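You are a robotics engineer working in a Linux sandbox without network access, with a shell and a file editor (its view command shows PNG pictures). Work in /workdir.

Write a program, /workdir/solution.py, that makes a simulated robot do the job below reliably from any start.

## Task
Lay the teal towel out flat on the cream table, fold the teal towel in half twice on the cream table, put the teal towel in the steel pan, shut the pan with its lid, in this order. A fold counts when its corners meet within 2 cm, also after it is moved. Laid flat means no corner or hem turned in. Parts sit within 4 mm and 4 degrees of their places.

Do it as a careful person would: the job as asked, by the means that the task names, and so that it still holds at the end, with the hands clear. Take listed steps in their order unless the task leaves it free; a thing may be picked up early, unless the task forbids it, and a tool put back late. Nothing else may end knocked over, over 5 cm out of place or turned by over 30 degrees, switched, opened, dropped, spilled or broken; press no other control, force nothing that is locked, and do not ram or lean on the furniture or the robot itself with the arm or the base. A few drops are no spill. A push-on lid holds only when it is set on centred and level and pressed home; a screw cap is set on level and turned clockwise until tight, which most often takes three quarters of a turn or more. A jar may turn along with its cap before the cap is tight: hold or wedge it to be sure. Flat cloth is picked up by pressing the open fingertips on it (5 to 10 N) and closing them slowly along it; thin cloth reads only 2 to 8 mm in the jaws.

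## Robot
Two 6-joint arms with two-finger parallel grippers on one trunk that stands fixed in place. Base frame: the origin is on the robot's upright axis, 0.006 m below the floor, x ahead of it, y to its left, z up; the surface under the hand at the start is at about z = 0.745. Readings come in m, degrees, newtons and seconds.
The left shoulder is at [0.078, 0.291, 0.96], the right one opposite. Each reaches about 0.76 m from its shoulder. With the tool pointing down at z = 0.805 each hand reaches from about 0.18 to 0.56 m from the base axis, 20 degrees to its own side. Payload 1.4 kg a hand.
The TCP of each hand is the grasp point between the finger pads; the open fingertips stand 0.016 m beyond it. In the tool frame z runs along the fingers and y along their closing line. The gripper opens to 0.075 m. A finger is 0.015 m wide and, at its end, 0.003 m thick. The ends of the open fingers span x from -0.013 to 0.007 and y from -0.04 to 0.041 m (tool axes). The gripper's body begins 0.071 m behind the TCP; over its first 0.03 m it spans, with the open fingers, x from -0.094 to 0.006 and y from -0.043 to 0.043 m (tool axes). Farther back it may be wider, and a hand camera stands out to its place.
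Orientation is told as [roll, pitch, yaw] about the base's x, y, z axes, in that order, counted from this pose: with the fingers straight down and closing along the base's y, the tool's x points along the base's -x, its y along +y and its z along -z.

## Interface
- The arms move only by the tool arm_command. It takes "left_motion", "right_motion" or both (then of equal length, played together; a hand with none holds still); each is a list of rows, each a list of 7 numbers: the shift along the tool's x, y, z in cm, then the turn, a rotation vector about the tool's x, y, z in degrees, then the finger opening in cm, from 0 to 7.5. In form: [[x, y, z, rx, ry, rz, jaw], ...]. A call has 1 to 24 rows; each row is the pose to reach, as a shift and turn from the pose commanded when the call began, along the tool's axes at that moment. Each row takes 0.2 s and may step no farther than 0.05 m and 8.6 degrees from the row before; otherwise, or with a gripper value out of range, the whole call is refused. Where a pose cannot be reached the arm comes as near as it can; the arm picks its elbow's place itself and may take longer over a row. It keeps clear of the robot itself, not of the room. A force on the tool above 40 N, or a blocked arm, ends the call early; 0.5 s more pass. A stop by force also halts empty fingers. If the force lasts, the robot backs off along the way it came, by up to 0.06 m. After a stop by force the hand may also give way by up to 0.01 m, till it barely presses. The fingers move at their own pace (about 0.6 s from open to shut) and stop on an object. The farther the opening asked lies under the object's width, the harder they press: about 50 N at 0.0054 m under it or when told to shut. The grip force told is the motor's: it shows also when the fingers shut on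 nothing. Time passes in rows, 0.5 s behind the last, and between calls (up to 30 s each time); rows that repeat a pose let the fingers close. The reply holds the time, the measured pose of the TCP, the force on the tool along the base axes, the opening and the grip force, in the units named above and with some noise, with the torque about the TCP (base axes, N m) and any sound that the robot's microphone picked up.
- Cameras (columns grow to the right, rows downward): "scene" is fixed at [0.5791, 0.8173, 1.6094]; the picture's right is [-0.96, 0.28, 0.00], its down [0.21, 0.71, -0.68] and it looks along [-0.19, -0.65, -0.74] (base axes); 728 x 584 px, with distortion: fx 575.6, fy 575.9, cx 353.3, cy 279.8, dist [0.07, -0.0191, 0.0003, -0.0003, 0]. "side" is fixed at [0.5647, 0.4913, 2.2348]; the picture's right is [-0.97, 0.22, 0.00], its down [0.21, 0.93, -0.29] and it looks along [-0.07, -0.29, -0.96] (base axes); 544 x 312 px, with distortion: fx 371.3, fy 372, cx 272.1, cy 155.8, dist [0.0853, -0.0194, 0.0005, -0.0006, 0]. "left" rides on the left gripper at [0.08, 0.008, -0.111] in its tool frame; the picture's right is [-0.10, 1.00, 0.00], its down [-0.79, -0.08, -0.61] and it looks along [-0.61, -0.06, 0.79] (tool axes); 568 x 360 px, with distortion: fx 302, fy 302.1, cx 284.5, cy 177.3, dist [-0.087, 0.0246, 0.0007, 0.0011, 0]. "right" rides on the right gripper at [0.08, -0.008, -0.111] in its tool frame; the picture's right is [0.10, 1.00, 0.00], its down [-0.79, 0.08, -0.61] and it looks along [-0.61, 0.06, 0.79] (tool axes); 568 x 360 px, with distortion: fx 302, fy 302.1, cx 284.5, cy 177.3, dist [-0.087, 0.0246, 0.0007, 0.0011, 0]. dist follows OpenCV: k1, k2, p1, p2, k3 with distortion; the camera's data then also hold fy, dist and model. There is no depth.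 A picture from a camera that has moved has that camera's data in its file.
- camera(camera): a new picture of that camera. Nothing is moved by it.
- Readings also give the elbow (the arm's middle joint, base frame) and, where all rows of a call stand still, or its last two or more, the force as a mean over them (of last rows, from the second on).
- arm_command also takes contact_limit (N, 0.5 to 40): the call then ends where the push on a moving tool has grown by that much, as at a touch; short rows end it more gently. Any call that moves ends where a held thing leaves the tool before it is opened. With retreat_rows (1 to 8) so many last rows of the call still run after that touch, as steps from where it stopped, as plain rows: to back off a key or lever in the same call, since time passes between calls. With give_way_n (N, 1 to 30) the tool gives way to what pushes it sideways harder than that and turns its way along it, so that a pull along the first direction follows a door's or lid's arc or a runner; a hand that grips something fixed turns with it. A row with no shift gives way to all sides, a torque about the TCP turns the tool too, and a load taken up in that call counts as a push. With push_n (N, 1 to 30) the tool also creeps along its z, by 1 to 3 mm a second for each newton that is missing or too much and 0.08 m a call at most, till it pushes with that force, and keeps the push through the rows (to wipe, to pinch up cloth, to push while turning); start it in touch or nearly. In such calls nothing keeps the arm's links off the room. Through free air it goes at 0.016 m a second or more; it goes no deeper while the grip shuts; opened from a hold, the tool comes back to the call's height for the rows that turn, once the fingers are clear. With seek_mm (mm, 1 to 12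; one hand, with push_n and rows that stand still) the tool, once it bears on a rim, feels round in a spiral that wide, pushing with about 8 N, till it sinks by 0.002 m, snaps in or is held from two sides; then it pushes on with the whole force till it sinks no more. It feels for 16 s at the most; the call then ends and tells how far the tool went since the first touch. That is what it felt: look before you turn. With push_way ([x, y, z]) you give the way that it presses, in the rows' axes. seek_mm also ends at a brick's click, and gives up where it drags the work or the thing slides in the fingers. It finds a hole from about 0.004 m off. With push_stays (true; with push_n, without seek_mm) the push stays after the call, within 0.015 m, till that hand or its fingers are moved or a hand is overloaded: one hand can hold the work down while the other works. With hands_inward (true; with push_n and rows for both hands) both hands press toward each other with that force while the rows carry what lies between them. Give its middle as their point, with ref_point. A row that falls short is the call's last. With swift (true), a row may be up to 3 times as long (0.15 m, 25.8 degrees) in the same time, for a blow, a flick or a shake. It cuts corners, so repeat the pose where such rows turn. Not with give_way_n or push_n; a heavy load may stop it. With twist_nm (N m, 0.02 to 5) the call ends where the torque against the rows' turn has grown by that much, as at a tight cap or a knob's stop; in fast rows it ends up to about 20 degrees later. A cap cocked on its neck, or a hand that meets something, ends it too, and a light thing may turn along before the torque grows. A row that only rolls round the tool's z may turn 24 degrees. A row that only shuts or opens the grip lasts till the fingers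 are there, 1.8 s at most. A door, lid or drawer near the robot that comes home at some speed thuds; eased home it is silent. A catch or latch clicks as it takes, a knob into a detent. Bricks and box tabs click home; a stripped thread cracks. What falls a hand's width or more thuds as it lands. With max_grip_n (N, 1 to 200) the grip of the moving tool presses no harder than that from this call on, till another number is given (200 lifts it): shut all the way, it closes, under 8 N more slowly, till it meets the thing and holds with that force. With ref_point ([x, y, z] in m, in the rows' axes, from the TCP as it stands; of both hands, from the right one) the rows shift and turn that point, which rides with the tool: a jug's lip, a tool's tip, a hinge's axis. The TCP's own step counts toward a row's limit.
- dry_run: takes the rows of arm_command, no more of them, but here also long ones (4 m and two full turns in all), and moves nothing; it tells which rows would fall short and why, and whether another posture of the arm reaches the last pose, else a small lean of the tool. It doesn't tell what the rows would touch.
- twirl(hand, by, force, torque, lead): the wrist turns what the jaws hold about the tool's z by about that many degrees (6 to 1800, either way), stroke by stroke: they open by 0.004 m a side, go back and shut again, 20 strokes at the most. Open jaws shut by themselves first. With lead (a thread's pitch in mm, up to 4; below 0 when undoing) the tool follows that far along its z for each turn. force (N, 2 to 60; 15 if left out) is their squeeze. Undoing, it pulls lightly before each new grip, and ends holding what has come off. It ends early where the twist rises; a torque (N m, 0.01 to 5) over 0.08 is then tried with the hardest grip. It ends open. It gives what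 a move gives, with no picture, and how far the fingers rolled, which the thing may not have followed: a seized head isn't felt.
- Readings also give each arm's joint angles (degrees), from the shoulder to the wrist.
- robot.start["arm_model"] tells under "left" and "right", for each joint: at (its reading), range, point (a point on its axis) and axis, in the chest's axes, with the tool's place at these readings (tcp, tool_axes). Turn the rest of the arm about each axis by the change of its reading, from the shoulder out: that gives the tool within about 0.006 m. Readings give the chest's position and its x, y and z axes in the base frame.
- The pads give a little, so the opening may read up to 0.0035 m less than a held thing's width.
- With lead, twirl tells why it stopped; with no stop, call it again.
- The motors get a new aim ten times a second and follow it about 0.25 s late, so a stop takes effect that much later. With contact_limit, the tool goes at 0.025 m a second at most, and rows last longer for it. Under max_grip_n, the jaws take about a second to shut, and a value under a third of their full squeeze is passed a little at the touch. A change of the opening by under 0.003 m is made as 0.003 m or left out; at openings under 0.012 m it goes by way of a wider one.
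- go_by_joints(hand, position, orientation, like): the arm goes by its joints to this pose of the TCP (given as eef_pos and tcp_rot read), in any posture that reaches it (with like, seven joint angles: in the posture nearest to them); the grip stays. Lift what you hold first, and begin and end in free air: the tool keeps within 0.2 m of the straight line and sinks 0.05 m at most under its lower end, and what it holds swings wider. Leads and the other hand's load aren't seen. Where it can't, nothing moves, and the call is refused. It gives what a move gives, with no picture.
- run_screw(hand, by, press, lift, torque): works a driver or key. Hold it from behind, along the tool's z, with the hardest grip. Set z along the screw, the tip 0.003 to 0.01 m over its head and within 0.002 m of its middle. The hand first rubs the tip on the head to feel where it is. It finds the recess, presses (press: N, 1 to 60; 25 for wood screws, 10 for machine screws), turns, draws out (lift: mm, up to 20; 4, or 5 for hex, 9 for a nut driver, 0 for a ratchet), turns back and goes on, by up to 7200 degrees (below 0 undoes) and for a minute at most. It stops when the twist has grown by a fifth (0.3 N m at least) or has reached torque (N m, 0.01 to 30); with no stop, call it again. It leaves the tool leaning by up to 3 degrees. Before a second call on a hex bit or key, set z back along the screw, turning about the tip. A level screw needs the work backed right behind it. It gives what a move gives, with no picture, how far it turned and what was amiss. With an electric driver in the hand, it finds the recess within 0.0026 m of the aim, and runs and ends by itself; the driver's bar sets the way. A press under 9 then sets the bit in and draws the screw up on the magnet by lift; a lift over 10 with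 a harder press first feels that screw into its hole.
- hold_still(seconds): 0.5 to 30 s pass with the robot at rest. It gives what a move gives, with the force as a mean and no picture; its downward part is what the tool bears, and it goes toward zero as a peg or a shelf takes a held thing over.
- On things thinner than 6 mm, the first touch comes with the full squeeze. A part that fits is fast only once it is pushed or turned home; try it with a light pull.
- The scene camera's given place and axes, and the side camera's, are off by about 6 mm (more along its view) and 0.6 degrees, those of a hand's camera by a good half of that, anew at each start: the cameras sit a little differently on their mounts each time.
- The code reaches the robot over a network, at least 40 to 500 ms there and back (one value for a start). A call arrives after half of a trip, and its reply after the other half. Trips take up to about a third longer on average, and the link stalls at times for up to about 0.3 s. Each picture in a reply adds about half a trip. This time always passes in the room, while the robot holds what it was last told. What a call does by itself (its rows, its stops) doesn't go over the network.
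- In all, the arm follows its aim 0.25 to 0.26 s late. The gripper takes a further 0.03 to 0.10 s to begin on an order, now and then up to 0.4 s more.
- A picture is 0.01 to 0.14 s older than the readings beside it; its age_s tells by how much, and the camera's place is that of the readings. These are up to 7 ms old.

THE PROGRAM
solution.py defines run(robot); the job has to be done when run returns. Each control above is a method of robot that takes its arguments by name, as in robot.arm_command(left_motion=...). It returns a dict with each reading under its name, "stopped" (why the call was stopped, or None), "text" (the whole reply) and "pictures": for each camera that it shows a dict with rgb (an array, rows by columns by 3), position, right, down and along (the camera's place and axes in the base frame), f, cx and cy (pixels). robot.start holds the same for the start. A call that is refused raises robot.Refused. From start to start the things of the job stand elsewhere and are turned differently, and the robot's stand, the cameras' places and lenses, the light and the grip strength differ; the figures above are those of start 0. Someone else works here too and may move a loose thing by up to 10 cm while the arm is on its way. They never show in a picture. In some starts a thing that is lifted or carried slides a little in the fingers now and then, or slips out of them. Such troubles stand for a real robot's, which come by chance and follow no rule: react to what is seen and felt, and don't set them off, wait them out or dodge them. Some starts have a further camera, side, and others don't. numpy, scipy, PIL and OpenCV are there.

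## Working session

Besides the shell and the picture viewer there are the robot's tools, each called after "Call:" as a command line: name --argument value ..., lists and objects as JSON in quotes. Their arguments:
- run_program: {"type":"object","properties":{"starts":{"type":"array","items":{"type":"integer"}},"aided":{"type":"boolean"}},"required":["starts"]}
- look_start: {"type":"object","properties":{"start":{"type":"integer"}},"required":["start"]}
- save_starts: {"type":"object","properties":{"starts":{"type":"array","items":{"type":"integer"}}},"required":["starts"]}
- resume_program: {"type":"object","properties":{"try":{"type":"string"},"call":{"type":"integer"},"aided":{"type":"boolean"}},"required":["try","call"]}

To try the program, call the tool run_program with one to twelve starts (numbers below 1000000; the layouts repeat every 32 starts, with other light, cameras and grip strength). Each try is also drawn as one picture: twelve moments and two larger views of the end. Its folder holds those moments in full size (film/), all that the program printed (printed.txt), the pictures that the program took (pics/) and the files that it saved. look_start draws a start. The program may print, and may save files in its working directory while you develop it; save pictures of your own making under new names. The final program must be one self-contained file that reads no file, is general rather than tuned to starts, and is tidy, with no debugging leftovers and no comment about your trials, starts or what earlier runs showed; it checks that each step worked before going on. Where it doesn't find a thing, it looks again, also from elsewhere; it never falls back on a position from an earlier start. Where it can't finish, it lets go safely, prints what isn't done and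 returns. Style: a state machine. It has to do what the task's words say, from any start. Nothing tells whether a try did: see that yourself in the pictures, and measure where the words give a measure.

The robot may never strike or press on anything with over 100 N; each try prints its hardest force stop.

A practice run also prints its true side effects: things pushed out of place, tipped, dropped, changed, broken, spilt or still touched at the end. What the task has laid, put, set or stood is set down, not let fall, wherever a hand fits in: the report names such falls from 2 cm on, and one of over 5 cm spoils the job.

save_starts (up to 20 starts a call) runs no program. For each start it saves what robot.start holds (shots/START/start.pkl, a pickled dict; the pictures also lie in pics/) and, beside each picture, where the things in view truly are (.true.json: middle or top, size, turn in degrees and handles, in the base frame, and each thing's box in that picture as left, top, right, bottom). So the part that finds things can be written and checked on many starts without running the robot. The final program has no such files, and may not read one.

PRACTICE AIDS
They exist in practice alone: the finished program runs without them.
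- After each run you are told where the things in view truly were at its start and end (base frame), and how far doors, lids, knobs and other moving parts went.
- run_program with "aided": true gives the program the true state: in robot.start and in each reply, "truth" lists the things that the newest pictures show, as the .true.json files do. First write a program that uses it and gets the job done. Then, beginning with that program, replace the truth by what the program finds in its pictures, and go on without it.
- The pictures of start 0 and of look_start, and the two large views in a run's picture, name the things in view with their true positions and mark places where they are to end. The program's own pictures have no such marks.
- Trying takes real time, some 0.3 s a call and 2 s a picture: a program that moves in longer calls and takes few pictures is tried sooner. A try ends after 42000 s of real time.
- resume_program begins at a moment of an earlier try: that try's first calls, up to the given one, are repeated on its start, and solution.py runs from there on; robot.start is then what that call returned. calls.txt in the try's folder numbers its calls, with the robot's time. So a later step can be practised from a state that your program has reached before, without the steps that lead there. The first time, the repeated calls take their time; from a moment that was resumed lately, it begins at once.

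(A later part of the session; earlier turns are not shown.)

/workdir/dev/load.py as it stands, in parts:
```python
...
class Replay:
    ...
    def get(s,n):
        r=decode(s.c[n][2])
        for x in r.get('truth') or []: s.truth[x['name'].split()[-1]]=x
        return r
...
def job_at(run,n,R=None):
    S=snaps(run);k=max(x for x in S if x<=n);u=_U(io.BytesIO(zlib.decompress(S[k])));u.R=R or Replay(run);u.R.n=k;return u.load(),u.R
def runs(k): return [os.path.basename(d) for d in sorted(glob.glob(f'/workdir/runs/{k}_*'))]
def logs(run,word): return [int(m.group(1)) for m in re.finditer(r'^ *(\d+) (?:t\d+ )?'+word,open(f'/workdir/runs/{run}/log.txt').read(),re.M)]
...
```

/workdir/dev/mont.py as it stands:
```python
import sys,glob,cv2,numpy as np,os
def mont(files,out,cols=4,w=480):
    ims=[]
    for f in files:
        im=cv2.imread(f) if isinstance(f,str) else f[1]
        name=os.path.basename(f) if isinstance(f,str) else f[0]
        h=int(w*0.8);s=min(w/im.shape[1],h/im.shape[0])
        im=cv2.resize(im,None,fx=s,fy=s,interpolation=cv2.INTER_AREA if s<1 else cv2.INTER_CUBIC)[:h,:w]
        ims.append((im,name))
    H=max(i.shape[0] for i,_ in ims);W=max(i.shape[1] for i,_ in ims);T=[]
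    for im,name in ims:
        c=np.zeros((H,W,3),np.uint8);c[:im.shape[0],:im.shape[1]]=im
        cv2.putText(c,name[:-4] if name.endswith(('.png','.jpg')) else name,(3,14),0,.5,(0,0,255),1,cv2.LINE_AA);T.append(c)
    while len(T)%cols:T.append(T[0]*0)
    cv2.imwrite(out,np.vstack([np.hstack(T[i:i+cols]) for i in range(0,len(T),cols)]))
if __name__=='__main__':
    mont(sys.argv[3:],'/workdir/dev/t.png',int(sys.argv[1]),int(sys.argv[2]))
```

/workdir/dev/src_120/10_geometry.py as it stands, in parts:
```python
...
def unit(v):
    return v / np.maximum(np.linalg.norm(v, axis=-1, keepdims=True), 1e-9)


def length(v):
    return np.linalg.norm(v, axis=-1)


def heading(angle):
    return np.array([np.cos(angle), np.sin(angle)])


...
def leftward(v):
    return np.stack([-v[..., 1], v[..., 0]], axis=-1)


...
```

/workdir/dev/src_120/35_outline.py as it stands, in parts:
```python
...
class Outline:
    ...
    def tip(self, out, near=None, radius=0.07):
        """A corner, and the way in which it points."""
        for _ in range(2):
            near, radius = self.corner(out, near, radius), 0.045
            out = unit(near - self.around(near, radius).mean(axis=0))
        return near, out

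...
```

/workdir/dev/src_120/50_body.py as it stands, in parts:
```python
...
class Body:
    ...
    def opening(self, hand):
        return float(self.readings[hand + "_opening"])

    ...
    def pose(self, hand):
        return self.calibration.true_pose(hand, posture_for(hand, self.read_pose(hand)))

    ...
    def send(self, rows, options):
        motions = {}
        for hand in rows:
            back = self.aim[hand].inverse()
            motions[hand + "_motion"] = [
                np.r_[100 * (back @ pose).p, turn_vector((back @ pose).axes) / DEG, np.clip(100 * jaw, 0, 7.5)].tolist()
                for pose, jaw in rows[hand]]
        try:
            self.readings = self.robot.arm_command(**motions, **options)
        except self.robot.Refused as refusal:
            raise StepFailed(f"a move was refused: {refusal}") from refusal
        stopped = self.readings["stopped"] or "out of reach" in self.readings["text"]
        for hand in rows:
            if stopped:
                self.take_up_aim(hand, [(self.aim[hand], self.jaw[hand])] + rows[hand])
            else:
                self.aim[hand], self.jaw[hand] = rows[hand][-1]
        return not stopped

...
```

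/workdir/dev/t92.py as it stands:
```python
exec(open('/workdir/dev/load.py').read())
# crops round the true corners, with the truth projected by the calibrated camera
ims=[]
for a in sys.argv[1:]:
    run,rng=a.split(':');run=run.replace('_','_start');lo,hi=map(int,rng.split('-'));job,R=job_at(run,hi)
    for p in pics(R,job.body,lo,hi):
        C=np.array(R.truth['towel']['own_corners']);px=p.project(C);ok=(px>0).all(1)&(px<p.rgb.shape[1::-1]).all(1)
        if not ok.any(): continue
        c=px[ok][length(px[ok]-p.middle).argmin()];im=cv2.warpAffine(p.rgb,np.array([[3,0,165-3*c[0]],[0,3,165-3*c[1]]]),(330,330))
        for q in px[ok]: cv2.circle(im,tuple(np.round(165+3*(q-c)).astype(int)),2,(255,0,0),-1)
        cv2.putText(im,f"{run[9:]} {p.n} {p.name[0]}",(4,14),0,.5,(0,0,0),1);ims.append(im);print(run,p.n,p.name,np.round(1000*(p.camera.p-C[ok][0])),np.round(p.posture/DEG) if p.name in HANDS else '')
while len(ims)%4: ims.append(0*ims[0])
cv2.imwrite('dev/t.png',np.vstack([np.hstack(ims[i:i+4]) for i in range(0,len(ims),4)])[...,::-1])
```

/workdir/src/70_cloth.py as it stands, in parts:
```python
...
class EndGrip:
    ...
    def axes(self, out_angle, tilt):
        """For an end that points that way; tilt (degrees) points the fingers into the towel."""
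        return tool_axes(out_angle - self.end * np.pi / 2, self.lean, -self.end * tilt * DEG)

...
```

View /workdir/dev/t.png

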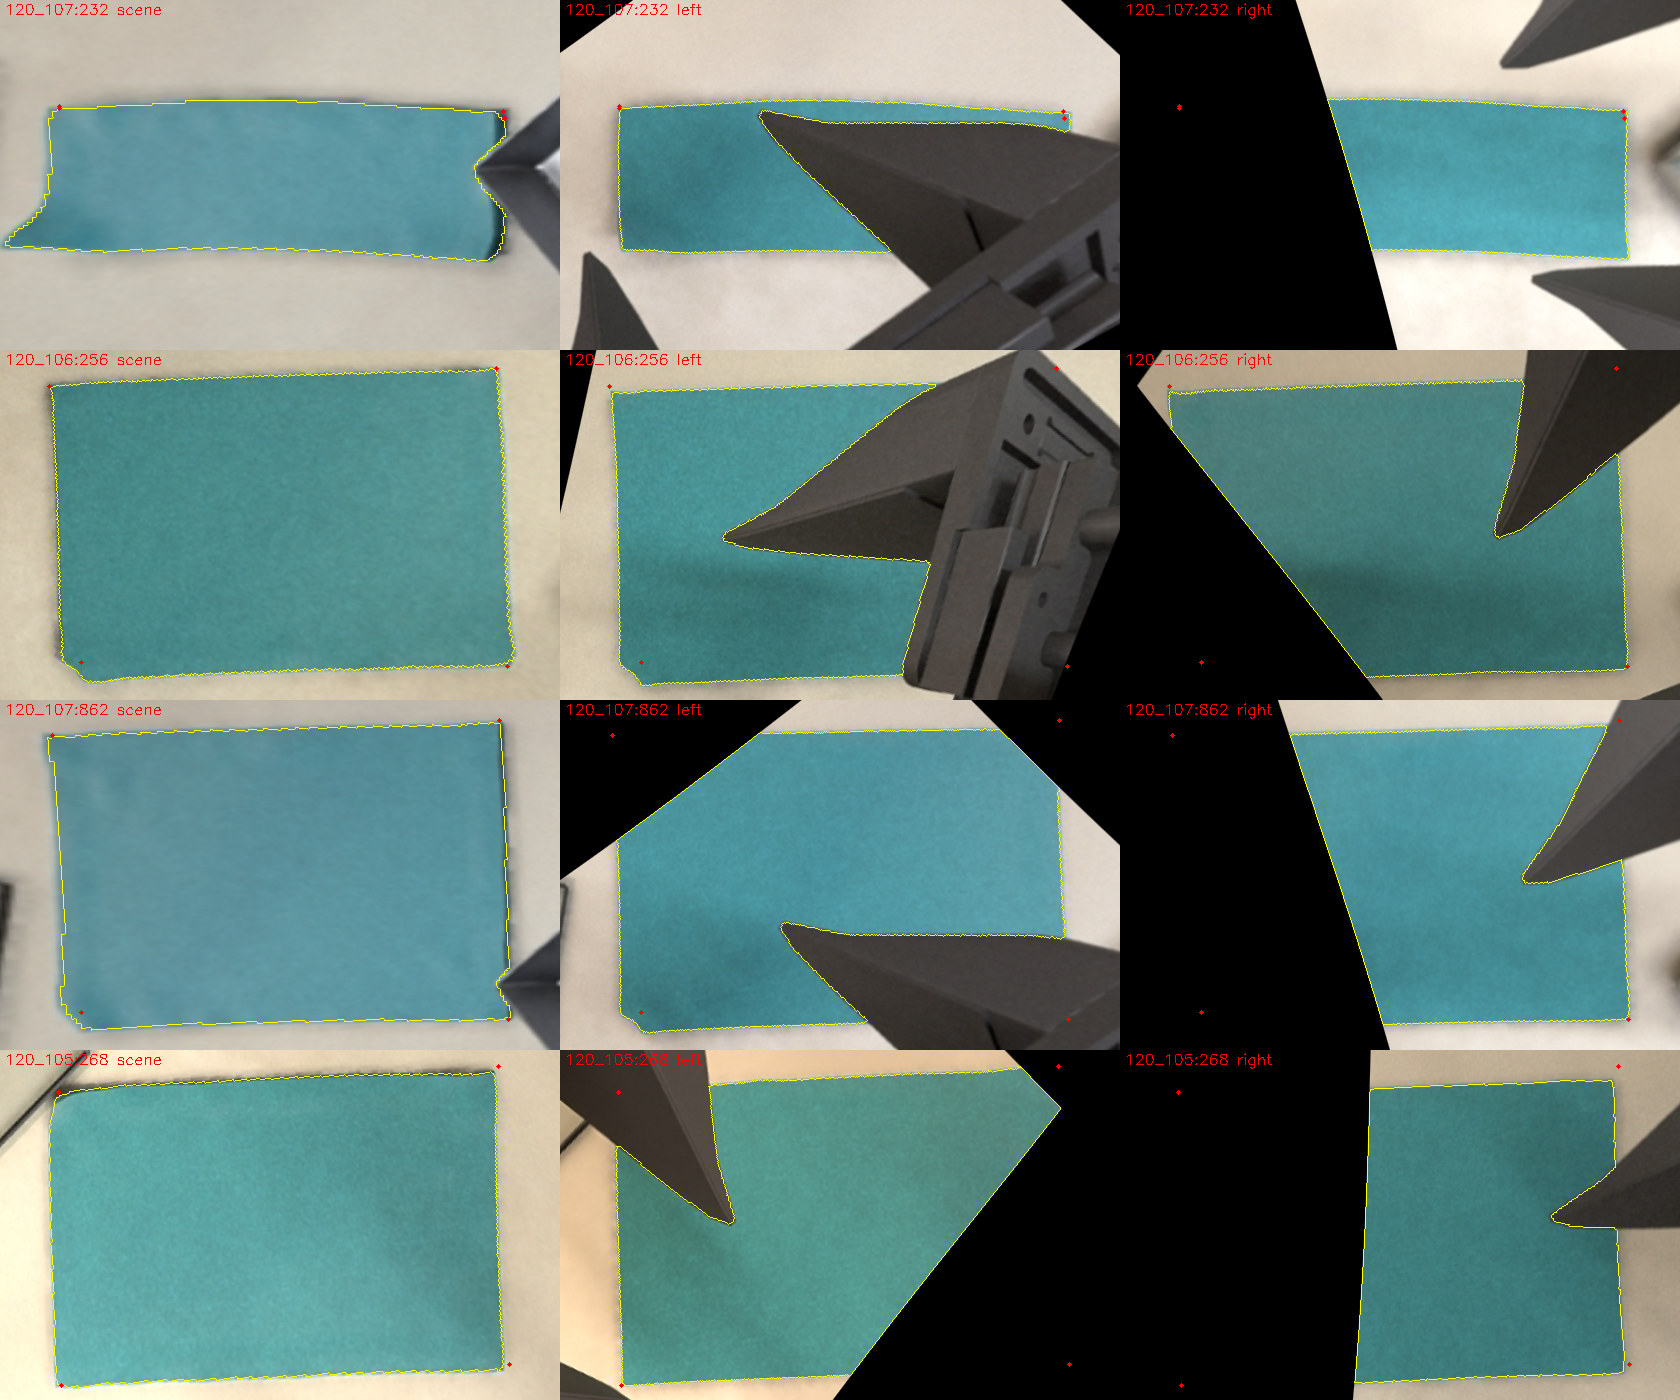

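```bash
cd /workdir; cat > dev/t125.py <<'E'
exec(open('/workdir/dev/load.py').read())
mm=lambda v:np.round(np.asarray(v,float)*1000).astype(int).tolist()
# every bite of the second fold: where the outer finger got to, against the true corners before it
for k in sys.argv[1:]:
  for run in runs(k):
    T=open(f'runs/{run}/log.txt').read();R=None
    for m in re.finditer(r'(\d+) took 2 ([\d.]+) (\w+)\n(?: *\d+ held2 (?:.*\n)*? *\d+ fold2 (\w+) (-?\d+) .* open ([\d.]+))?',T):
        n=int(m.group(1));job,R=job_at(run,n,R);b=job.body;C=R.c
        P=[i for i in range(n-8,n+1) if C[i][1] and 'push_n' in C[i][1]];h='left' if 'left_motion' in C[P[0]][1] else 'right'
        for i in range(P[0]-12,P[0]): R.get(i)
        c=np.array(R.truth['towel']['own_corners']);b.readings=C[P[0]][2];c=c[np.argsort(length(c-b.tip(h)))];out=unit(c[:2,:2].mean(0)-c[2:,:2].mean(0));c=c[:2][np.argsort(c[:2,2])]
        o=[]
        for i in P[:2]:
            b.readings=C[i][2];p=b.pose(h);f=b.tip(h)+p.axes[:,1]*np.sign(p.axes[:2,1]@out)*(b.opening(h)/2+.003);o.append((mm((f[:2]-c[0,:2])@out),mm(f[2]-job.scene.table_z)))
        z=min(x[2][h+'_opening'] for x in C if h+'_opening' in x[2])
        res='' if not m.group(6) else 'LOST' if float(m.group(6))<.0031 else 'ok'
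        print(run[:3],run[9:],n,h[0],m.group(5),'up',mm((c[1,:2]-c[0,:2])@out),*o,f"o{float(m.group(2))*1e3:.1f}",'' if m.group(3)=='True' else 'J',res)
E
python3 dev/t125.py 115 118 119 120 | tr -d ',' | awk '{printf "%s | ", $0; if (NR%2==0) print ""}'
```

```text
115 78 234 l 0 up 3 (14 -1) (-25 5) o4.0  ok | 115 78 557 l 0 up 1 (12 -1) (-25 5) o4.0  ok | 
115 79 344 l 0 up 1 (10 -2) (-27 3) o4.2  ok | 115 79 753 l None up 1 (9 -2) (-2 -2) o4.2 J  | 
115 79 766 l 0 up 2 (10 -2) (-27 0) o4.5  ok | 115 80 275 l None up -1 (9 -2) (-1 -1) o3.7 J  | 
115 80 287 l 0 up 0 (11 -2) (-28 1) o4.1  ok | 115 81 252 l 0 up 0 (13 -1) (-21 2) o4.1  ok | 
115 81 856 l 0 up 0 (13 -1) (-24 4) o4.0  ok | 115 82 221 r None up -3 (6 -3) (-3 -3) o4.2 J  | 
115 82 234 r 0 up -3 (5 -3) (-29 -1) o4.4  ok | 115 82 619 r 0 up -5 (8 -3) (-33 2) o4.2  ok | 
115 83 253 l 0 up -1 (11 -1) (-24 4) o4.2  ok | 115 84 403 l 0 up -5 (8 -3) (-22 0) o4.2  ok | 
115 84 649 l 0 up -4 (9 -3) (-19 -1) o3.9  ok | 115 86 220 r None up 0 (13 1) (6 1) o4.4 J  | 
115 86 232 r 6 up 1 (9 1) (-28 2) o4.6  ok | 115 86 681 r None up 2 (10 1) (-3 3) o4.4 J  | 
115 86 694 r None up 4 (15 1) (-2 2) o4.6 J  | 115 86 706 r 6 up 7 (18 1) (-19 3) o4.7  ok | 
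115 87 389 l 0 up 2 (11 -3) (-29 2) o4.2  ok | 115 87 737 l 0 up 1 (10 -3) (-30 2) o4.0  ok | 
118 205 512 l 0 up -3 (8 0) (-24 4) o4.7  ok | 118 73 270 r 0 up -9 (5 -2) (-26 1) o4.3  ok | 
118 88 555 l 6 up 5 (13 0) (-29 6) o3.9  ok | 118 90 279 r 0 up -2 (8 1) (-31 6) o4.3  ok | 
118 91 234 l 0 up -3 (7 -1) (-27 4) o4.2  ok | 118 91 714 l 0 up -8 (10 -1) (-21 2) o4.2  LOST | 
118 93 300 l 0 up 2 (15 -1) (-16 1) o4.1  LOST | 118 93 929 l 0 up -4 (14 -1) (-17 2) o4.2  ok | 
118 94 244 l None up 3 (11 -3) (-4 0) o4.4 J  | 118 94 257 l 0 up 1 (9 -3) (-25 -1) o4.6  ok | 
118 94 637 l 0 up 1 (7 -3) (-29 2) o4.4  ok | 118 95 265 l 0 up 1 (13 -3) (-26 3) o4.1  ok | 
118 95 599 l None up -1 (11 -3) (5 -3) o4.3 J  | 118 95 613 l None up 0 (10 -3) (2 -3) o4.3 J  | 
118 95 626 l 0 up 0 (11 -3) (-25 0) o4.3  ok | 118 95 827 l 0 up 2 (12 -3) (-27 1) o4.3  ok | 
119 100 284 l 0 up 1 (11 -1) (-25 3) o4.4  ok | 119 100 619 l 0 up 0 (8 -1) (-25 1) o3.9  ok | 
119 101 336 l None up 4 (13 -1) (5 0) o3.5 J  | 119 101 349 l None up 3 (13 -1) (-27 2) o2.7   | 
119 101 361 l 12 up 6 (19 -1) (-19 1) o3.9  ok | 119 101 609 l None up -2 (8 -1) (-31 2) o3.5   | 
119 101 622 l 6 up 0 (9 -1) (-29 1) o4.3  ok | 119 101 862 l 12 up 1 (8 -1) (-31 4) o3.9  ok | 
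119 205 227 l 0 up 2 (14 -1) (-14 1) o3.9  ok | 119 212 331 r 0 up 1 (11 -3) (-20 2) o3.9  ok | 
119 73 355 r 0 up 1 (9 -2) (-21 2) o4.1  ok | 119 89 225 l 0 up -4 (5 1) (-22 5) o4.2  ok | 
119 89 408 l 0 up -6 (3 1) (-18 1) o4.2  ok | 119 89 868 l 0 up 0 (12 1) (-17 6) o4.2  ok | 
119 95 223 l 0 up 3 (13 -3) (-26 1) o4.1  ok | 119 96 556 l 0 up -1 (8 -1) (-22 1) o4.1  ok | 
119 97 276 l 0 up -1 (9 0) (-23 5) o3.8  ok | 119 98 340 l 0 up -2 (11 -1) (-24 4) o4.0  ok | 
119 98 770 l 0 up -6 (10 -1) (-22 3) o4.1  ok | 119 99 458 l 0 up 2 (11 -2) (-22 0) o4.3  LOST | 
119 99 691 l 0 up -2 (9 -2) (-24 4) o4.3  ok | 120 102 282 l 0 up 0 (13 -1) (-26 5) o4.3  ok | 
120 102 559 l 0 up -3 (10 -1) (-28 2) o4.1  LOST | 120 102 974 l 0 up -6 (12 -1) (-26 5) o4.3  ok | 
120 103 256 l 6 up 0 (8 -1) (-36 2) o4.0  LOST | 120 103 822 l None up -1 (5 -1) (-34 4) o2.6   | 
120 103 835 l None up 3 (10 -1) (-28 2) o2.8   | 120 103 847 l 12 up 1 (11 -1) (-28 2) o4.1  ok | 
120 104 303 l 0 up 3 (11 -1) (-23 5) o4.1  ok | 120 104 890 l 0 up -4 (10 -1) (-18 1) o4.1  ok | 
120 104 1156 l 0 up -4 (9 -1) (-28 5) o4.1  ok | 120 105 828 r 0 up -1 (6 -3) (-21 -1) o4.2  ok | 
120 106 530 l 0 up 5 (11 -1) (-26 4) o4.2  ok | 120 107 703 l None up 3 (9 0) (-7 2) o3.5 J  | 
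120 107 717 l None up 4 (14 0) (-1 0) o3.7 J  | 120 107 729 l None up 3 (14 0) (-26 4) o2.7   | 
120 107 760 l None up 2 (12 -1) (-23 1) o3.0   | 120 107 773 l None up 6 (19 -1) (-15 0) o3.0   | 
120 107 786 l None up 7 (20 -1) (-16 1) o3.0   | 120 107 1116 l None up 5 (12 -1) (2 -1) o4.0 J  | 
120 107 1129 l 6 up 3 (12 -1) (-24 3) o4.0  LOST | 120 108 336 l 0 up 0 (9 -3) (-26 2) o4.0  ok | 
120 205 242 l 0 up 2 (12 -1) (-22 2) o4.3  ok | 120 213 368 r 20 up -3 (13 3) (-12 7) o3.8  LOST | 
120 213 701 r 20 up -1 (11 3) (-11 5) o3.8  ok | 120 213 1047 r 20 up -11 (7 3) (-12 3) o3.8  LOST | 
120 213 1268 r 20 up -6 (10 3) (-9 5) o3.8  LOST | 120 73 277 r 0 up -4 (5 -3) (-27 2) o4.6  ok | 
120 73 622 r 0 up -3 (6 -3) (-27 3) o4.6  ok | 120 85 409 r 20 up -11 (7 3) (-11 4) o3.9  ok | 
120 85 701 r 20 up 5 (17 3) (-6 4) o3.7  LOST | 120 85 962 r 20 up -1 (12 3) (-9 4) o4.1  ok | 
120 85 1353 r None up -6 (12 3) (-15 6) o3.5   | 120 85 1367 r 20 up 1 (11 3) (-14 2) o4.6  ok | 
120 89 725 l 0 up -3 (11 1) (-18 6) o4.2  ok | 120 89 979 l 0 up -12 (5 1) (-17 3) o4.2  LOST | 
```

```bash
cd /workdir; for s in 73 105 205; do grep -A7 "CHECK_PAN" runs/120_start$s/log.txt | grep "stack\|CHECK_PAN" | tail -3 | cut -c1-200; done; python3 - <<'E' > /tmp/a
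exec(open('/workdir/dev/load.py').read())
for s in (73,105,205):
    run=f'120_start{s}';n=logs(run,'stack ')[-1];print(f'120_{s}:{n-6}-{n}')
E
python3 dev/t92.py $(cat /tmp/a)
```

```text
678 t1226 CHECK_PAN 
     690 stacks [14, 17, 20] [0, 0, 0] [9, 9, 11]
     690 stack 17n0l-c0 true 22 [[1, 0], [-1, 0], [-12, -5], [-8, -19]]
882 t1522 CHECK_PAN 
     894 stacks [19, 19, 20] [1, 1, 3] [17, 17, 15]
     894 stack 19n3l-c0 true 22 [[-3, 1], [3, -1], [7, -1], [9, -17]]
322 t571 CHECK_PAN 
     334 stacks [12, 12, 12] [4, 3, 1] [41, 41, 41]
     334 stack 12n1l-c0 true 25 [[10, -1], [-10, 1], [14, 7], [13, -3]]
120_start73 684 right [-77. 141. 394.] [-75. -12. 112.  69. -27. -93.]
120_start73 686 right [-27.  14. 268.] [-72.  23. 103.  45. -27. -90.]
120_start73 688 right [-25.  12. 266.] [-72.  24. 103.  45. -27. -90.]
120_start73 690 right [-35.   2. 267.] [-75.  38.  79.  65. -24. -70.]
120_start105 888 right [-83.  98. 391.] [-80.   5.  97.  77. -24. -77.]
120_start105 890 right [-33.  24. 263.] [-77.  38.  82.  62. -24. -53.]
120_start105 892 right [-33.  24. 263.] [-77.  38.  82.  62. -24. -53.]
120_start105 894 right [-36. -28. 264.] [-77.  39.  78.  62. -24. -72.]
120_start205 328 right [-119. -105.  328.] [ 12.  38.  58.  58.  -5. -73.]
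120_start205 330 right [-65. -83. 262.] [ 14.  47.  65.  43. -17. -92.]
120_start205 332 right [-65. -83. 262.] [ 14.  47.  65.  43. -17. -92.]
120_start205 334 right [-64. -83. 261.] [ 14.  47.  65.  43. -17. -92.]
```

View /workdir/dev/t.png

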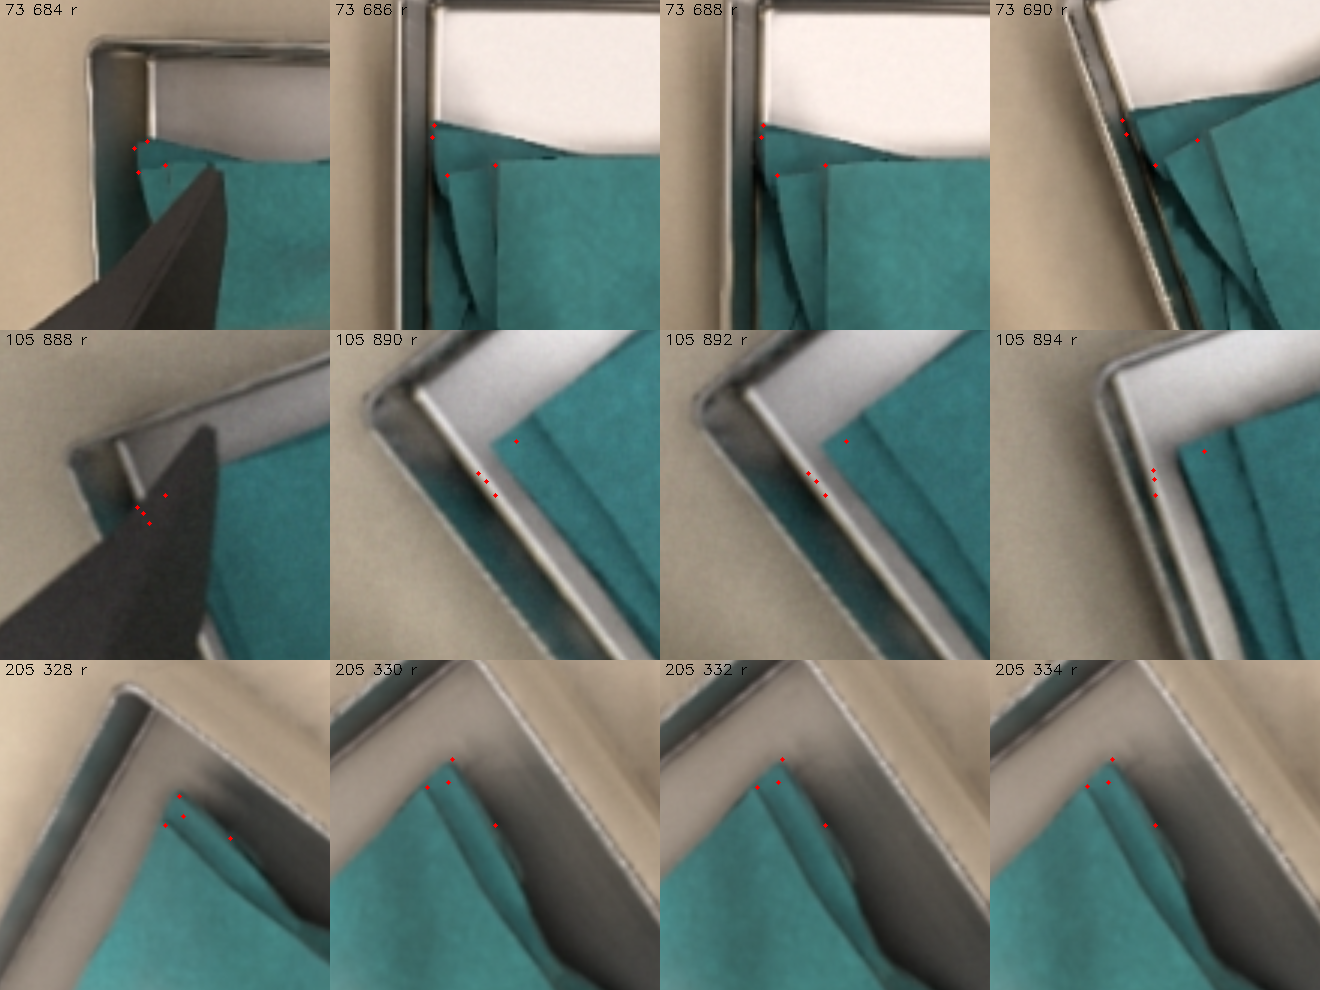

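```bash
cd /workdir; cat > dev/t126.py <<'E'
exec(open('/workdir/dev/load.py').read())
mm=lambda v:str(np.round(np.asarray(v,float)*1000).astype(int).tolist()).replace(' ','')
# corner grips: how far each layer's corner lies beyond the fingertips along the diagonal, before and after the squeeze and in the carry
for k in sys.argv[1:]:
  for run in runs(k):
    R=None;T=open(f'runs/{run}/log.txt').read()
    for m in re.finditer(r"(\d+) stow CornerGrip\(hand='(\w+)', end=(-?\d), facing=(-?\d), lean=(-?\d+)\).*\n(?:.*\n)*? *(\d+) took .*\n(?:.*\n)*? *(\d+) off .*GAP (\d+)",T):
        n,h,end,fa,lean,t,e,g=m.groups();n,end,fa,t,e=map(int,(n,end,fa,t,e));job,R=job_at(run,n,R);b=job.body;C=R.c
        out=heading(job.laid.yaw+end*np.pi/4);P=[i for i in range(n,t) if C[i][1] and 'push_n' in C[i][1]]
        for i in range(n,P[0]+1): R.get(i)
        c=np.array(R.truth['towel']['own_corners']);o=np.argsort(c[:,2]);b.readings=C[P[0]][2];d=c[o]-b.tip(h)
        s=f"{run[:3]}_{run[9:]}:{n} f{fa} l{lean} {C[P[0]][1]['max_grip_n']}N z{mm(b.tip(h)[2]-job.scene.table_z)} {mm(d[:,:2]@out)} s{mm(end*d[0,:2]@leftward(out))}"
        R.get(P[1]);b.readings=C[P[1]][2];c=np.array(R.truth['towel']['own_corners'])[o]
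        s+=f" > z{mm(b.tip(h)[2]-job.scene.table_z)} {mm((c-b.tip(h))[:,:2]@out)} h{mm(c[0,2]-job.scene.table_z)} |"
        for i in range(t+1,e-3):
            R.get(i)
            if C[i][0]=='arm_command': b.readings=C[i][2];c=np.array(R.truth['towel']['own_corners'])[o];s+=f" {b.opening(h)*1e3:.1f}/{mm(length(c[0]-c[1]))}"
        print(s,'=',g)
E
python3 dev/t126.py 113 115 118 119 120
```

```text
113_65:499 f-1 l0 15N z5 [33,35,34,22] s-2 > z6 [30,32,29,18] h14 | 17.5/12 15.2/12 14.3/12 14.3/13 = 17
113_66:276 f-1 l-5 15N z2 [20,27,27,14] s5 > z0 [17,19,18,2] h4 | 10.6/7 8.0/7 7.7/7 7.7/7 = 18
113_66:575 f1 l0 15N z4 [27,28,26,18] s5 > z5 [26,25,22,13] h12 | 11.2/12 10.9/11 10.9/12 10.6/13 = 17
113_69:360 f-1 l0 15N z1 [25,26,27,14] s1 > z-4 [23,19,18,8] h7 | 10.4/20 9.9/19 9.9/18 9.8/18 = 14
113_70:376 f-1 l-15 15N z3 [32,35,27,20] s1 > z0 [29,30,22,16] h2 | 9.5/14 8.8/9 6.5/8 6.5/9 = 14
113_75:375 f-1 l0 15N z1 [26,31,26,18] s-6 > z2 [23,27,21,13] h12 | 18.4/16 17.2/16 16.0/16 15.6/16 = 16
113_75:642 f-1 l0 15N z5 [22,23,24,14] s2 > z-1 [21,22,23,8] h1 | 12.2/6 10.4/5 10.0/10 8.2/11 = 12
113_76:662 f-1 l-10 15N z3 [30,29,26,18] s0 > z1 [24,19,13,4] h6 | 8.6/14 8.2/16 8.2/17 7.5/19 = 23
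113_77:300 f1 l0 15N z-2 [22,25,28,12] s3 > z-4 [13,16,17,1] h4 | 9.4/24 8.8/20 8.8/19 8.8/19 = 21
115_80:403 f-1 l-15 15N z1 [26,36,36,26] s-2 > z-1 [22,28,29,17] h14 | 15.2/10 14.1/10 13.3/9 12.9/9 12.9/9 = 18
115_81:406 f1 l-10 15N z0 [26,30,26,18] s-1 > z-2 [20,24,19,11] h8 | 9.9/11 7.7/14 7.6/14 7.4/12 6.8/14 = 32
115_82:289 f1 l0 15N z0 [21,19,28,18] s-16 > z-3 [22,16,22,14] h2 | 12.2/19 10.3/24 10.3/21 10.3/21 10.3/40 = 29
115_82:646 f1 l0 15N z-1 [16,16,25,13] s-6 > z0 [16,13,17,14] h1 | 11.3/15 9.2/18 9.2/18 9.2/17 9.0/17 = 13
115_83:393 f-1 l-10 15N z7 [32,38,38,30] s-5 > z6 [29,33,36,29] h7 | 18.9/14 17.8/13 17.5/13 16.4/14 16.4/13 = 12
115_84:798 f-1 l-15 15N z3 [24,22,28,10] s-1 > z1 [17,19,22,8] h4 | 10.9/15 8.6/15 8.3/15 8.3/16 7.9/15 = 15
115_86:366 f1 l0 15N z1 [15,16,26,19] s5 > z-1 [8,7,16,10] h3 | 60.8/12 60.8/11 18.8/9 18.8/9 18.8/9 50.3/9 50.3/9 50.3/9 75.0/9 75.0/9 75.0/9 75.0/9 75.0/9 75.0/9 75.0/9 75.0/9 75.0/9 75.0/9 75.0/9 75.0/9 75.0/9 75.0/9 75.0/9 75.0/9 75.0/9 75.0/9 75.0/9 75.0/9 61.6/9 29.3/12 8.4/13 6.7/13 6.7/13 6.7/13 58.3/13 58.3/12 19.6/9 19.6/9 19.6/9 49.6/9 49.6/9 49.6/9 74.9/9 74.9/9 74.9/9 74.9/9 74.9/9 74.9/9 74.9/9 74.9/9 74.9/9 74.9/9 74.9/9 74.9/9 74.9/9 74.9/9 74.9/9 74.9/9 74.9/9 74.9/9 74.9/9 74.9/8 48.8/13 10.6/16 8.6/17 8.6/17 8.6/16 60.4/18 60.4/15 18.4/11 18.4/11 18.4/11 50.5/11 50.5/11 50.5/11 75.0/11 75.0/11 75.0/11 75.0/11 75.0/11 75.0/11 75.0/11 60.0/11 46.9/11 45.0/11 45.0/11 45.0/11 44.8/11 15.0/6 3.8/7 3.8/6 0.0/8 0.0/8 0.0/8 50.0/8 50.0/8 50.0/8 75.0/8 75.0/8 75.0/8 75.0/8 75.0/8 75.0/8 75.0/8 75.0/8 75.0/8 75.0/8 75.0/8 75.0/8 75.0/8 75.0/8 75.0/8 75.0/8 75.0/8 75.0/28 75.0/26 75.0/28 75.0/27 75.0/57 75.0/69 75.0/69 75.0/69 75.0/69 75.0/69 75.0/69 75.0/69 75.0/69 47.9/69 44.8/69 44.8/75 45.0/77 45.0/77 45.0/78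 6.5/74 5.9/73 5.9/73 5.9/74 3.4/193 3.4/188 3.4/188 3.4/188 3.4/168 3.4/141 3.4/141 3.4/141 3.4/141 3.4/141 3.4/141 3.4/141 3.4/141 3.4/141 3.4/141 3.4/140 3.4/140 3.4/215 3.4/217 3.4/218 3.4/221 3.4/223 3.4/225 3.4/227 3.4/227 3.4/228 3.4/230 3.4/232 3.4/233 3.4/235 3.4/243 50.5/289 50.5/289 75.0/289 47.1/289 44.3/289 44.3/289 44.3/289 44.3/291 44.1/291 4.2/278 4.2/277 4.2/276 4.2/278 4.2/230 4.2/232 4.2/232 4.2/232 4.2/233 4.2/232 4.0/258 4.0/278 45.8/296 45.8/298 74.5/298 74.5/298 74.5/298 74.5/298 74.5/298 74.5/298 74.5/298 74.5/298 74.5/298 74.5/298 74.5/298 74.5/294 74.5/293 74.5/294 74.5/294 46.5/294 46.5/294 46.5/294 46.5/294 43.5/293 43.5/293 4.4/252 4.4/252 4.4/252 4.4/10 4.4/15 4.4/16 4.4/10 4.2/7 4.2/9 40.1/9 74.9/9 74.9/9 74.9/9 74.9/9 74.9/9 74.9/9 74.9/9 74.9/9 74.9/9 36.9/9 36.9/9 36.9/9 36.9/9 36.9/9 36.9/9 14.4/8 4.4/19 4.4/16 4.4/18 50.3/10 50.3/10 75.0/10 37.0/10 37.0/10 37.0/10 37.0/10 37.0/10 36.9/10 12.0/10 4.6/16 4.6/20 49.6/12 49.6/12 74.7/12 39.5/12 39.5/12 39.5/12 39.5/12 39.5/12 39.5/12 4.7/14 4.7/16 4.6/14 4.6/14 4.6/14 4.6/14 4.6/14 4.6/14 4.6/19 4.7/24 29.6/19 29.6/19 75.0/19 75.0/19 75.0/19 75.0/19 75.0/19 75.0/19 75.0/19 75.0/19 75.0/19 75.0/19 75.0/19 75.0/19 75.0/19 75.0/19 75.0/19 75.0/21 75.0/21 74.9/21 12.7/26 8.2/32 8.2/32 8.2/32 = 18
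115_86:805 f1 l5 15N z2 [11,19,31,16] s0 > z0 [6,8,20,8] h3 | 61.2/13 61.2/13 19.2/11 19.2/11 19.2/11 50.2/11 50.2/11 50.2/11 74.9/11 74.9/11 74.9/11 74.9/11 74.9/11 74.9/11 74.9/11 74.9/11 74.9/11 74.9/11 74.9/11 74.9/11 74.9/11 74.9/11 74.9/11 74.9/11 74.9/11 74.9/11 74.9/11 12.9/14 9.5/11 9.5/12 9.5/11 = 19
115_86:880 f1 l5 15N z2 [13,21,32,20] s-2 > z2 [13,20,30,18] h3 | 11.4/14 9.7/13 9.7/13 9.5/13 9.3/31 = 26
115_87:853 f-1 l-5 15N z0 [20,26,31,16] s0 > z-3 [14,17,22,-1] h8 | 13.0/6 11.5/5 11.2/6 10.9/5 9.5/4 = 17
118_73:299 f1 l0 15N z3 [14,20,21,13] s7 > z0 [12,17,15,3] h2 | 10.4/14 9.9/10 7.8/5 7.8/6 7.8/8 = 18
118_88:610 f-1 l0 15N z5 [27,30,30,20] s8 > z2 [26,27,28,12] h14 | 13.4/11 11.8/10 11.5/10 11.2/15 9.5/17 = 13
118_90:310 f1 l0 15N z2 [19,18,22,12] s-5 > z2 [16,16,20,9] h7 | 60.8/8 59.7/8 20.7/8 20.7/8 20.7/8 49.5/8 49.5/8 49.5/8 74.9/8 74.9/8 74.9/8 74.9/8 74.9/8 74.9/8 74.9/8 74.9/8 74.9/8 74.9/8 74.9/8 74.9/8 74.9/8 74.9/8 74.9/8 74.9/8 74.9/8 74.9/8 74.9/8 74.9/8 61.2/8 11.3/16 8.6/17 8.6/16 61.2/8 61.2/8 19.1/7 19.1/7 19.1/7 50.3/7 50.3/7 50.3/7 74.9/7 74.9/7 74.9/7 74.9/7 74.9/7 74.9/7 74.9/7 74.9/7 74.9/7 74.9/7 74.9/7 74.9/7 74.9/7 74.9/7 74.9/7 74.9/7 74.9/7 74.9/7 74.9/7 74.9/7 15.2/9 12.5/11 12.5/11 12.1/12 10.5/14 10.1/14 10.1/14 10.1/14 = 13
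118_91:290 f-1 l-10 15N z4 [26,16,22,18] s-6 > z2 [22,14,17,10] h13 | 9.7/10 6.9/10 6.4/11 6.4/11 6.4/11 = 23
118_91:769 f-1 l-10 15N z5 [21,29,33,-122] s-3 > z5 [13,22,27,-121] h3 | 13.2/9 11.8/9 9.9/10 9.8/10 9.5/10 = 260
118_94:689 f-1 l-15 15N z3 [23,13,22,16] s-3 > z2 [24,11,20,5] h7 | 6.9/10 6.2/13 5.7/13 5.5/14 5.5/17 = 13
118_95:320 f-1 l0 15N z2 [22,27,32,21] s3 > z-3 [28,31,35,13] h0 | 13.7/202 12.6/213 11.0/235 10.8/152 11.0/163 = 183
118_95:882 f-1 l0 15N z-1 [21,25,32,21] s5 > z-3 [24,27,32,16] h0 | 13.7/204 12.8/206 12.8/210 12.8/180 12.8/211 = 237
119_205:282 f-1 l-5 15N z3 [23,28,29,22] s6 > z0 [22,26,25,18] h5 | 14.4/9 11.7/11 11.7/13 9.4/16 9.4/20 = 28
119_212:362 f1 l0 15N z0 [14,21,26,18] s-6 > z-2 [14,20,22,16] h0 | 11.1/15 10.8/14 10.8/14 10.5/14 10.5/14 = 16
119_73:388 f1 l0 15N z1 [17,18,18,12] s5 > z-2 [13,12,8,2] h20 | 11.0/4 8.7/5 6.1/7 6.1/6 6.7/8 = 38
119_89:465 f-1 l-10 15N z9 [28,26,30,21] s-1 > z5 [29,25,30,10] h2 | 10.9/12 10.1/7 10.1/7 10.1/6 10.1/7 = 28
119_95:275 f-1 l0 15N z1 [22,25,33,20] s3 > z-3 [26,27,34,17] h3 | 15.3/6 12.6/7 12.1/7 11.0/6 10.6/7 = 17
119_96:612 f-1 l-15 15N z2 [24,23,21,18] s-8 > z2 [21,19,18,14] h2 | 8.5/14 7.8/14 7.8/14 7.0/14 7.0/16 = 17
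119_97:339 f-1 l-10 15N z3 [27,29,33,18] s-6 > z1 [30,25,24,16] h2 | 10.2/21 8.6/14 8.6/8 8.3/7 8.3/34 = 18
119_98:386 f1 l0 15N z7 [23,27,29,15] s-4 > z-2 [26,31,34,14] h3 | 14.0/7 13.1/9 13.1/9 13.1/9 = 28
119_98:816 f1 l0 15N z8 [20,22,28,17] s7 > z7 [15,23,24,16] h4 | 10.4/20 8.8/20 8.6/21 8.5/40 = 15
119_99:752 f-1 l-10 15N z0 [26,25,27,15] s-2 > z-2 [23,18,12,11] h2 | 6.7/10 6.5/10 6.3/10 6.3/9 6.3/9 = 14
120_102:1029 f-1 l0 15N z3 [28,33,36,21] s-1 > z-2 [30,31,32,22] h10 | 12.2/16 11.6/15 10.0/15 10.0/14 9.7/18 = 16
120_104:946 f-1 l-5 15N z3 [26,25,26,15] s-3 > z4 [25,22,19,12] h3 | 11.9/16 10.2/21 9.9/241 9.9/156 9.9/162 = 172
120_104:1212 f-1 l-10 24N z4 [26,29,32,20] s-2 > z4 [25,24,26,15] h4 | 10.5/239 9.2/226 8.8/234 8.8/140 8.8/120 = 139
120_105:859 f1 l0 15N z6 [21,22,22,12] s0 > z1 [25,25,22,16] h3 | 14.7/18 13.3/24 11.9/23 11.9/25 11.5/33 = 22
120_108:392 f-1 l-10 15N z3 [20,27,30,14] s1 > z1 [15,24,18,8] h2 | 12.4/15 11.0/13 10.8/14 10.4/10 10.2/9 = 16
120_205:297 f-1 l-5 15N z2 [19,22,29,19] s5 > z3 [14,18,25,14] h2 | 12.9/6 11.3/5 11.3/5 9.0/10 9.0/12 = 25
120_73:310 f1 l0 15N z4 [19,21,23,13] s4 > z5 [21,19,21,15] h9 | 10.7/32 10.1/28 9.9/281 9.9/181 9.9/193 = 207
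120_73:655 f1 l0 24N z4 [23,25,21,14] s-1 > z1 [25,26,19,13] h4 | 11.6/21 10.4/22 9.9/21 9.9/23 9.3/26 = 22
120_89:781 f-1 l-5 15N z10 [28,28,33,24] s2 > z6 [30,31,33,27] h3 | 11.2/211 11.2/214 11.2/109 10.9/97 60.2/110 = 112
```

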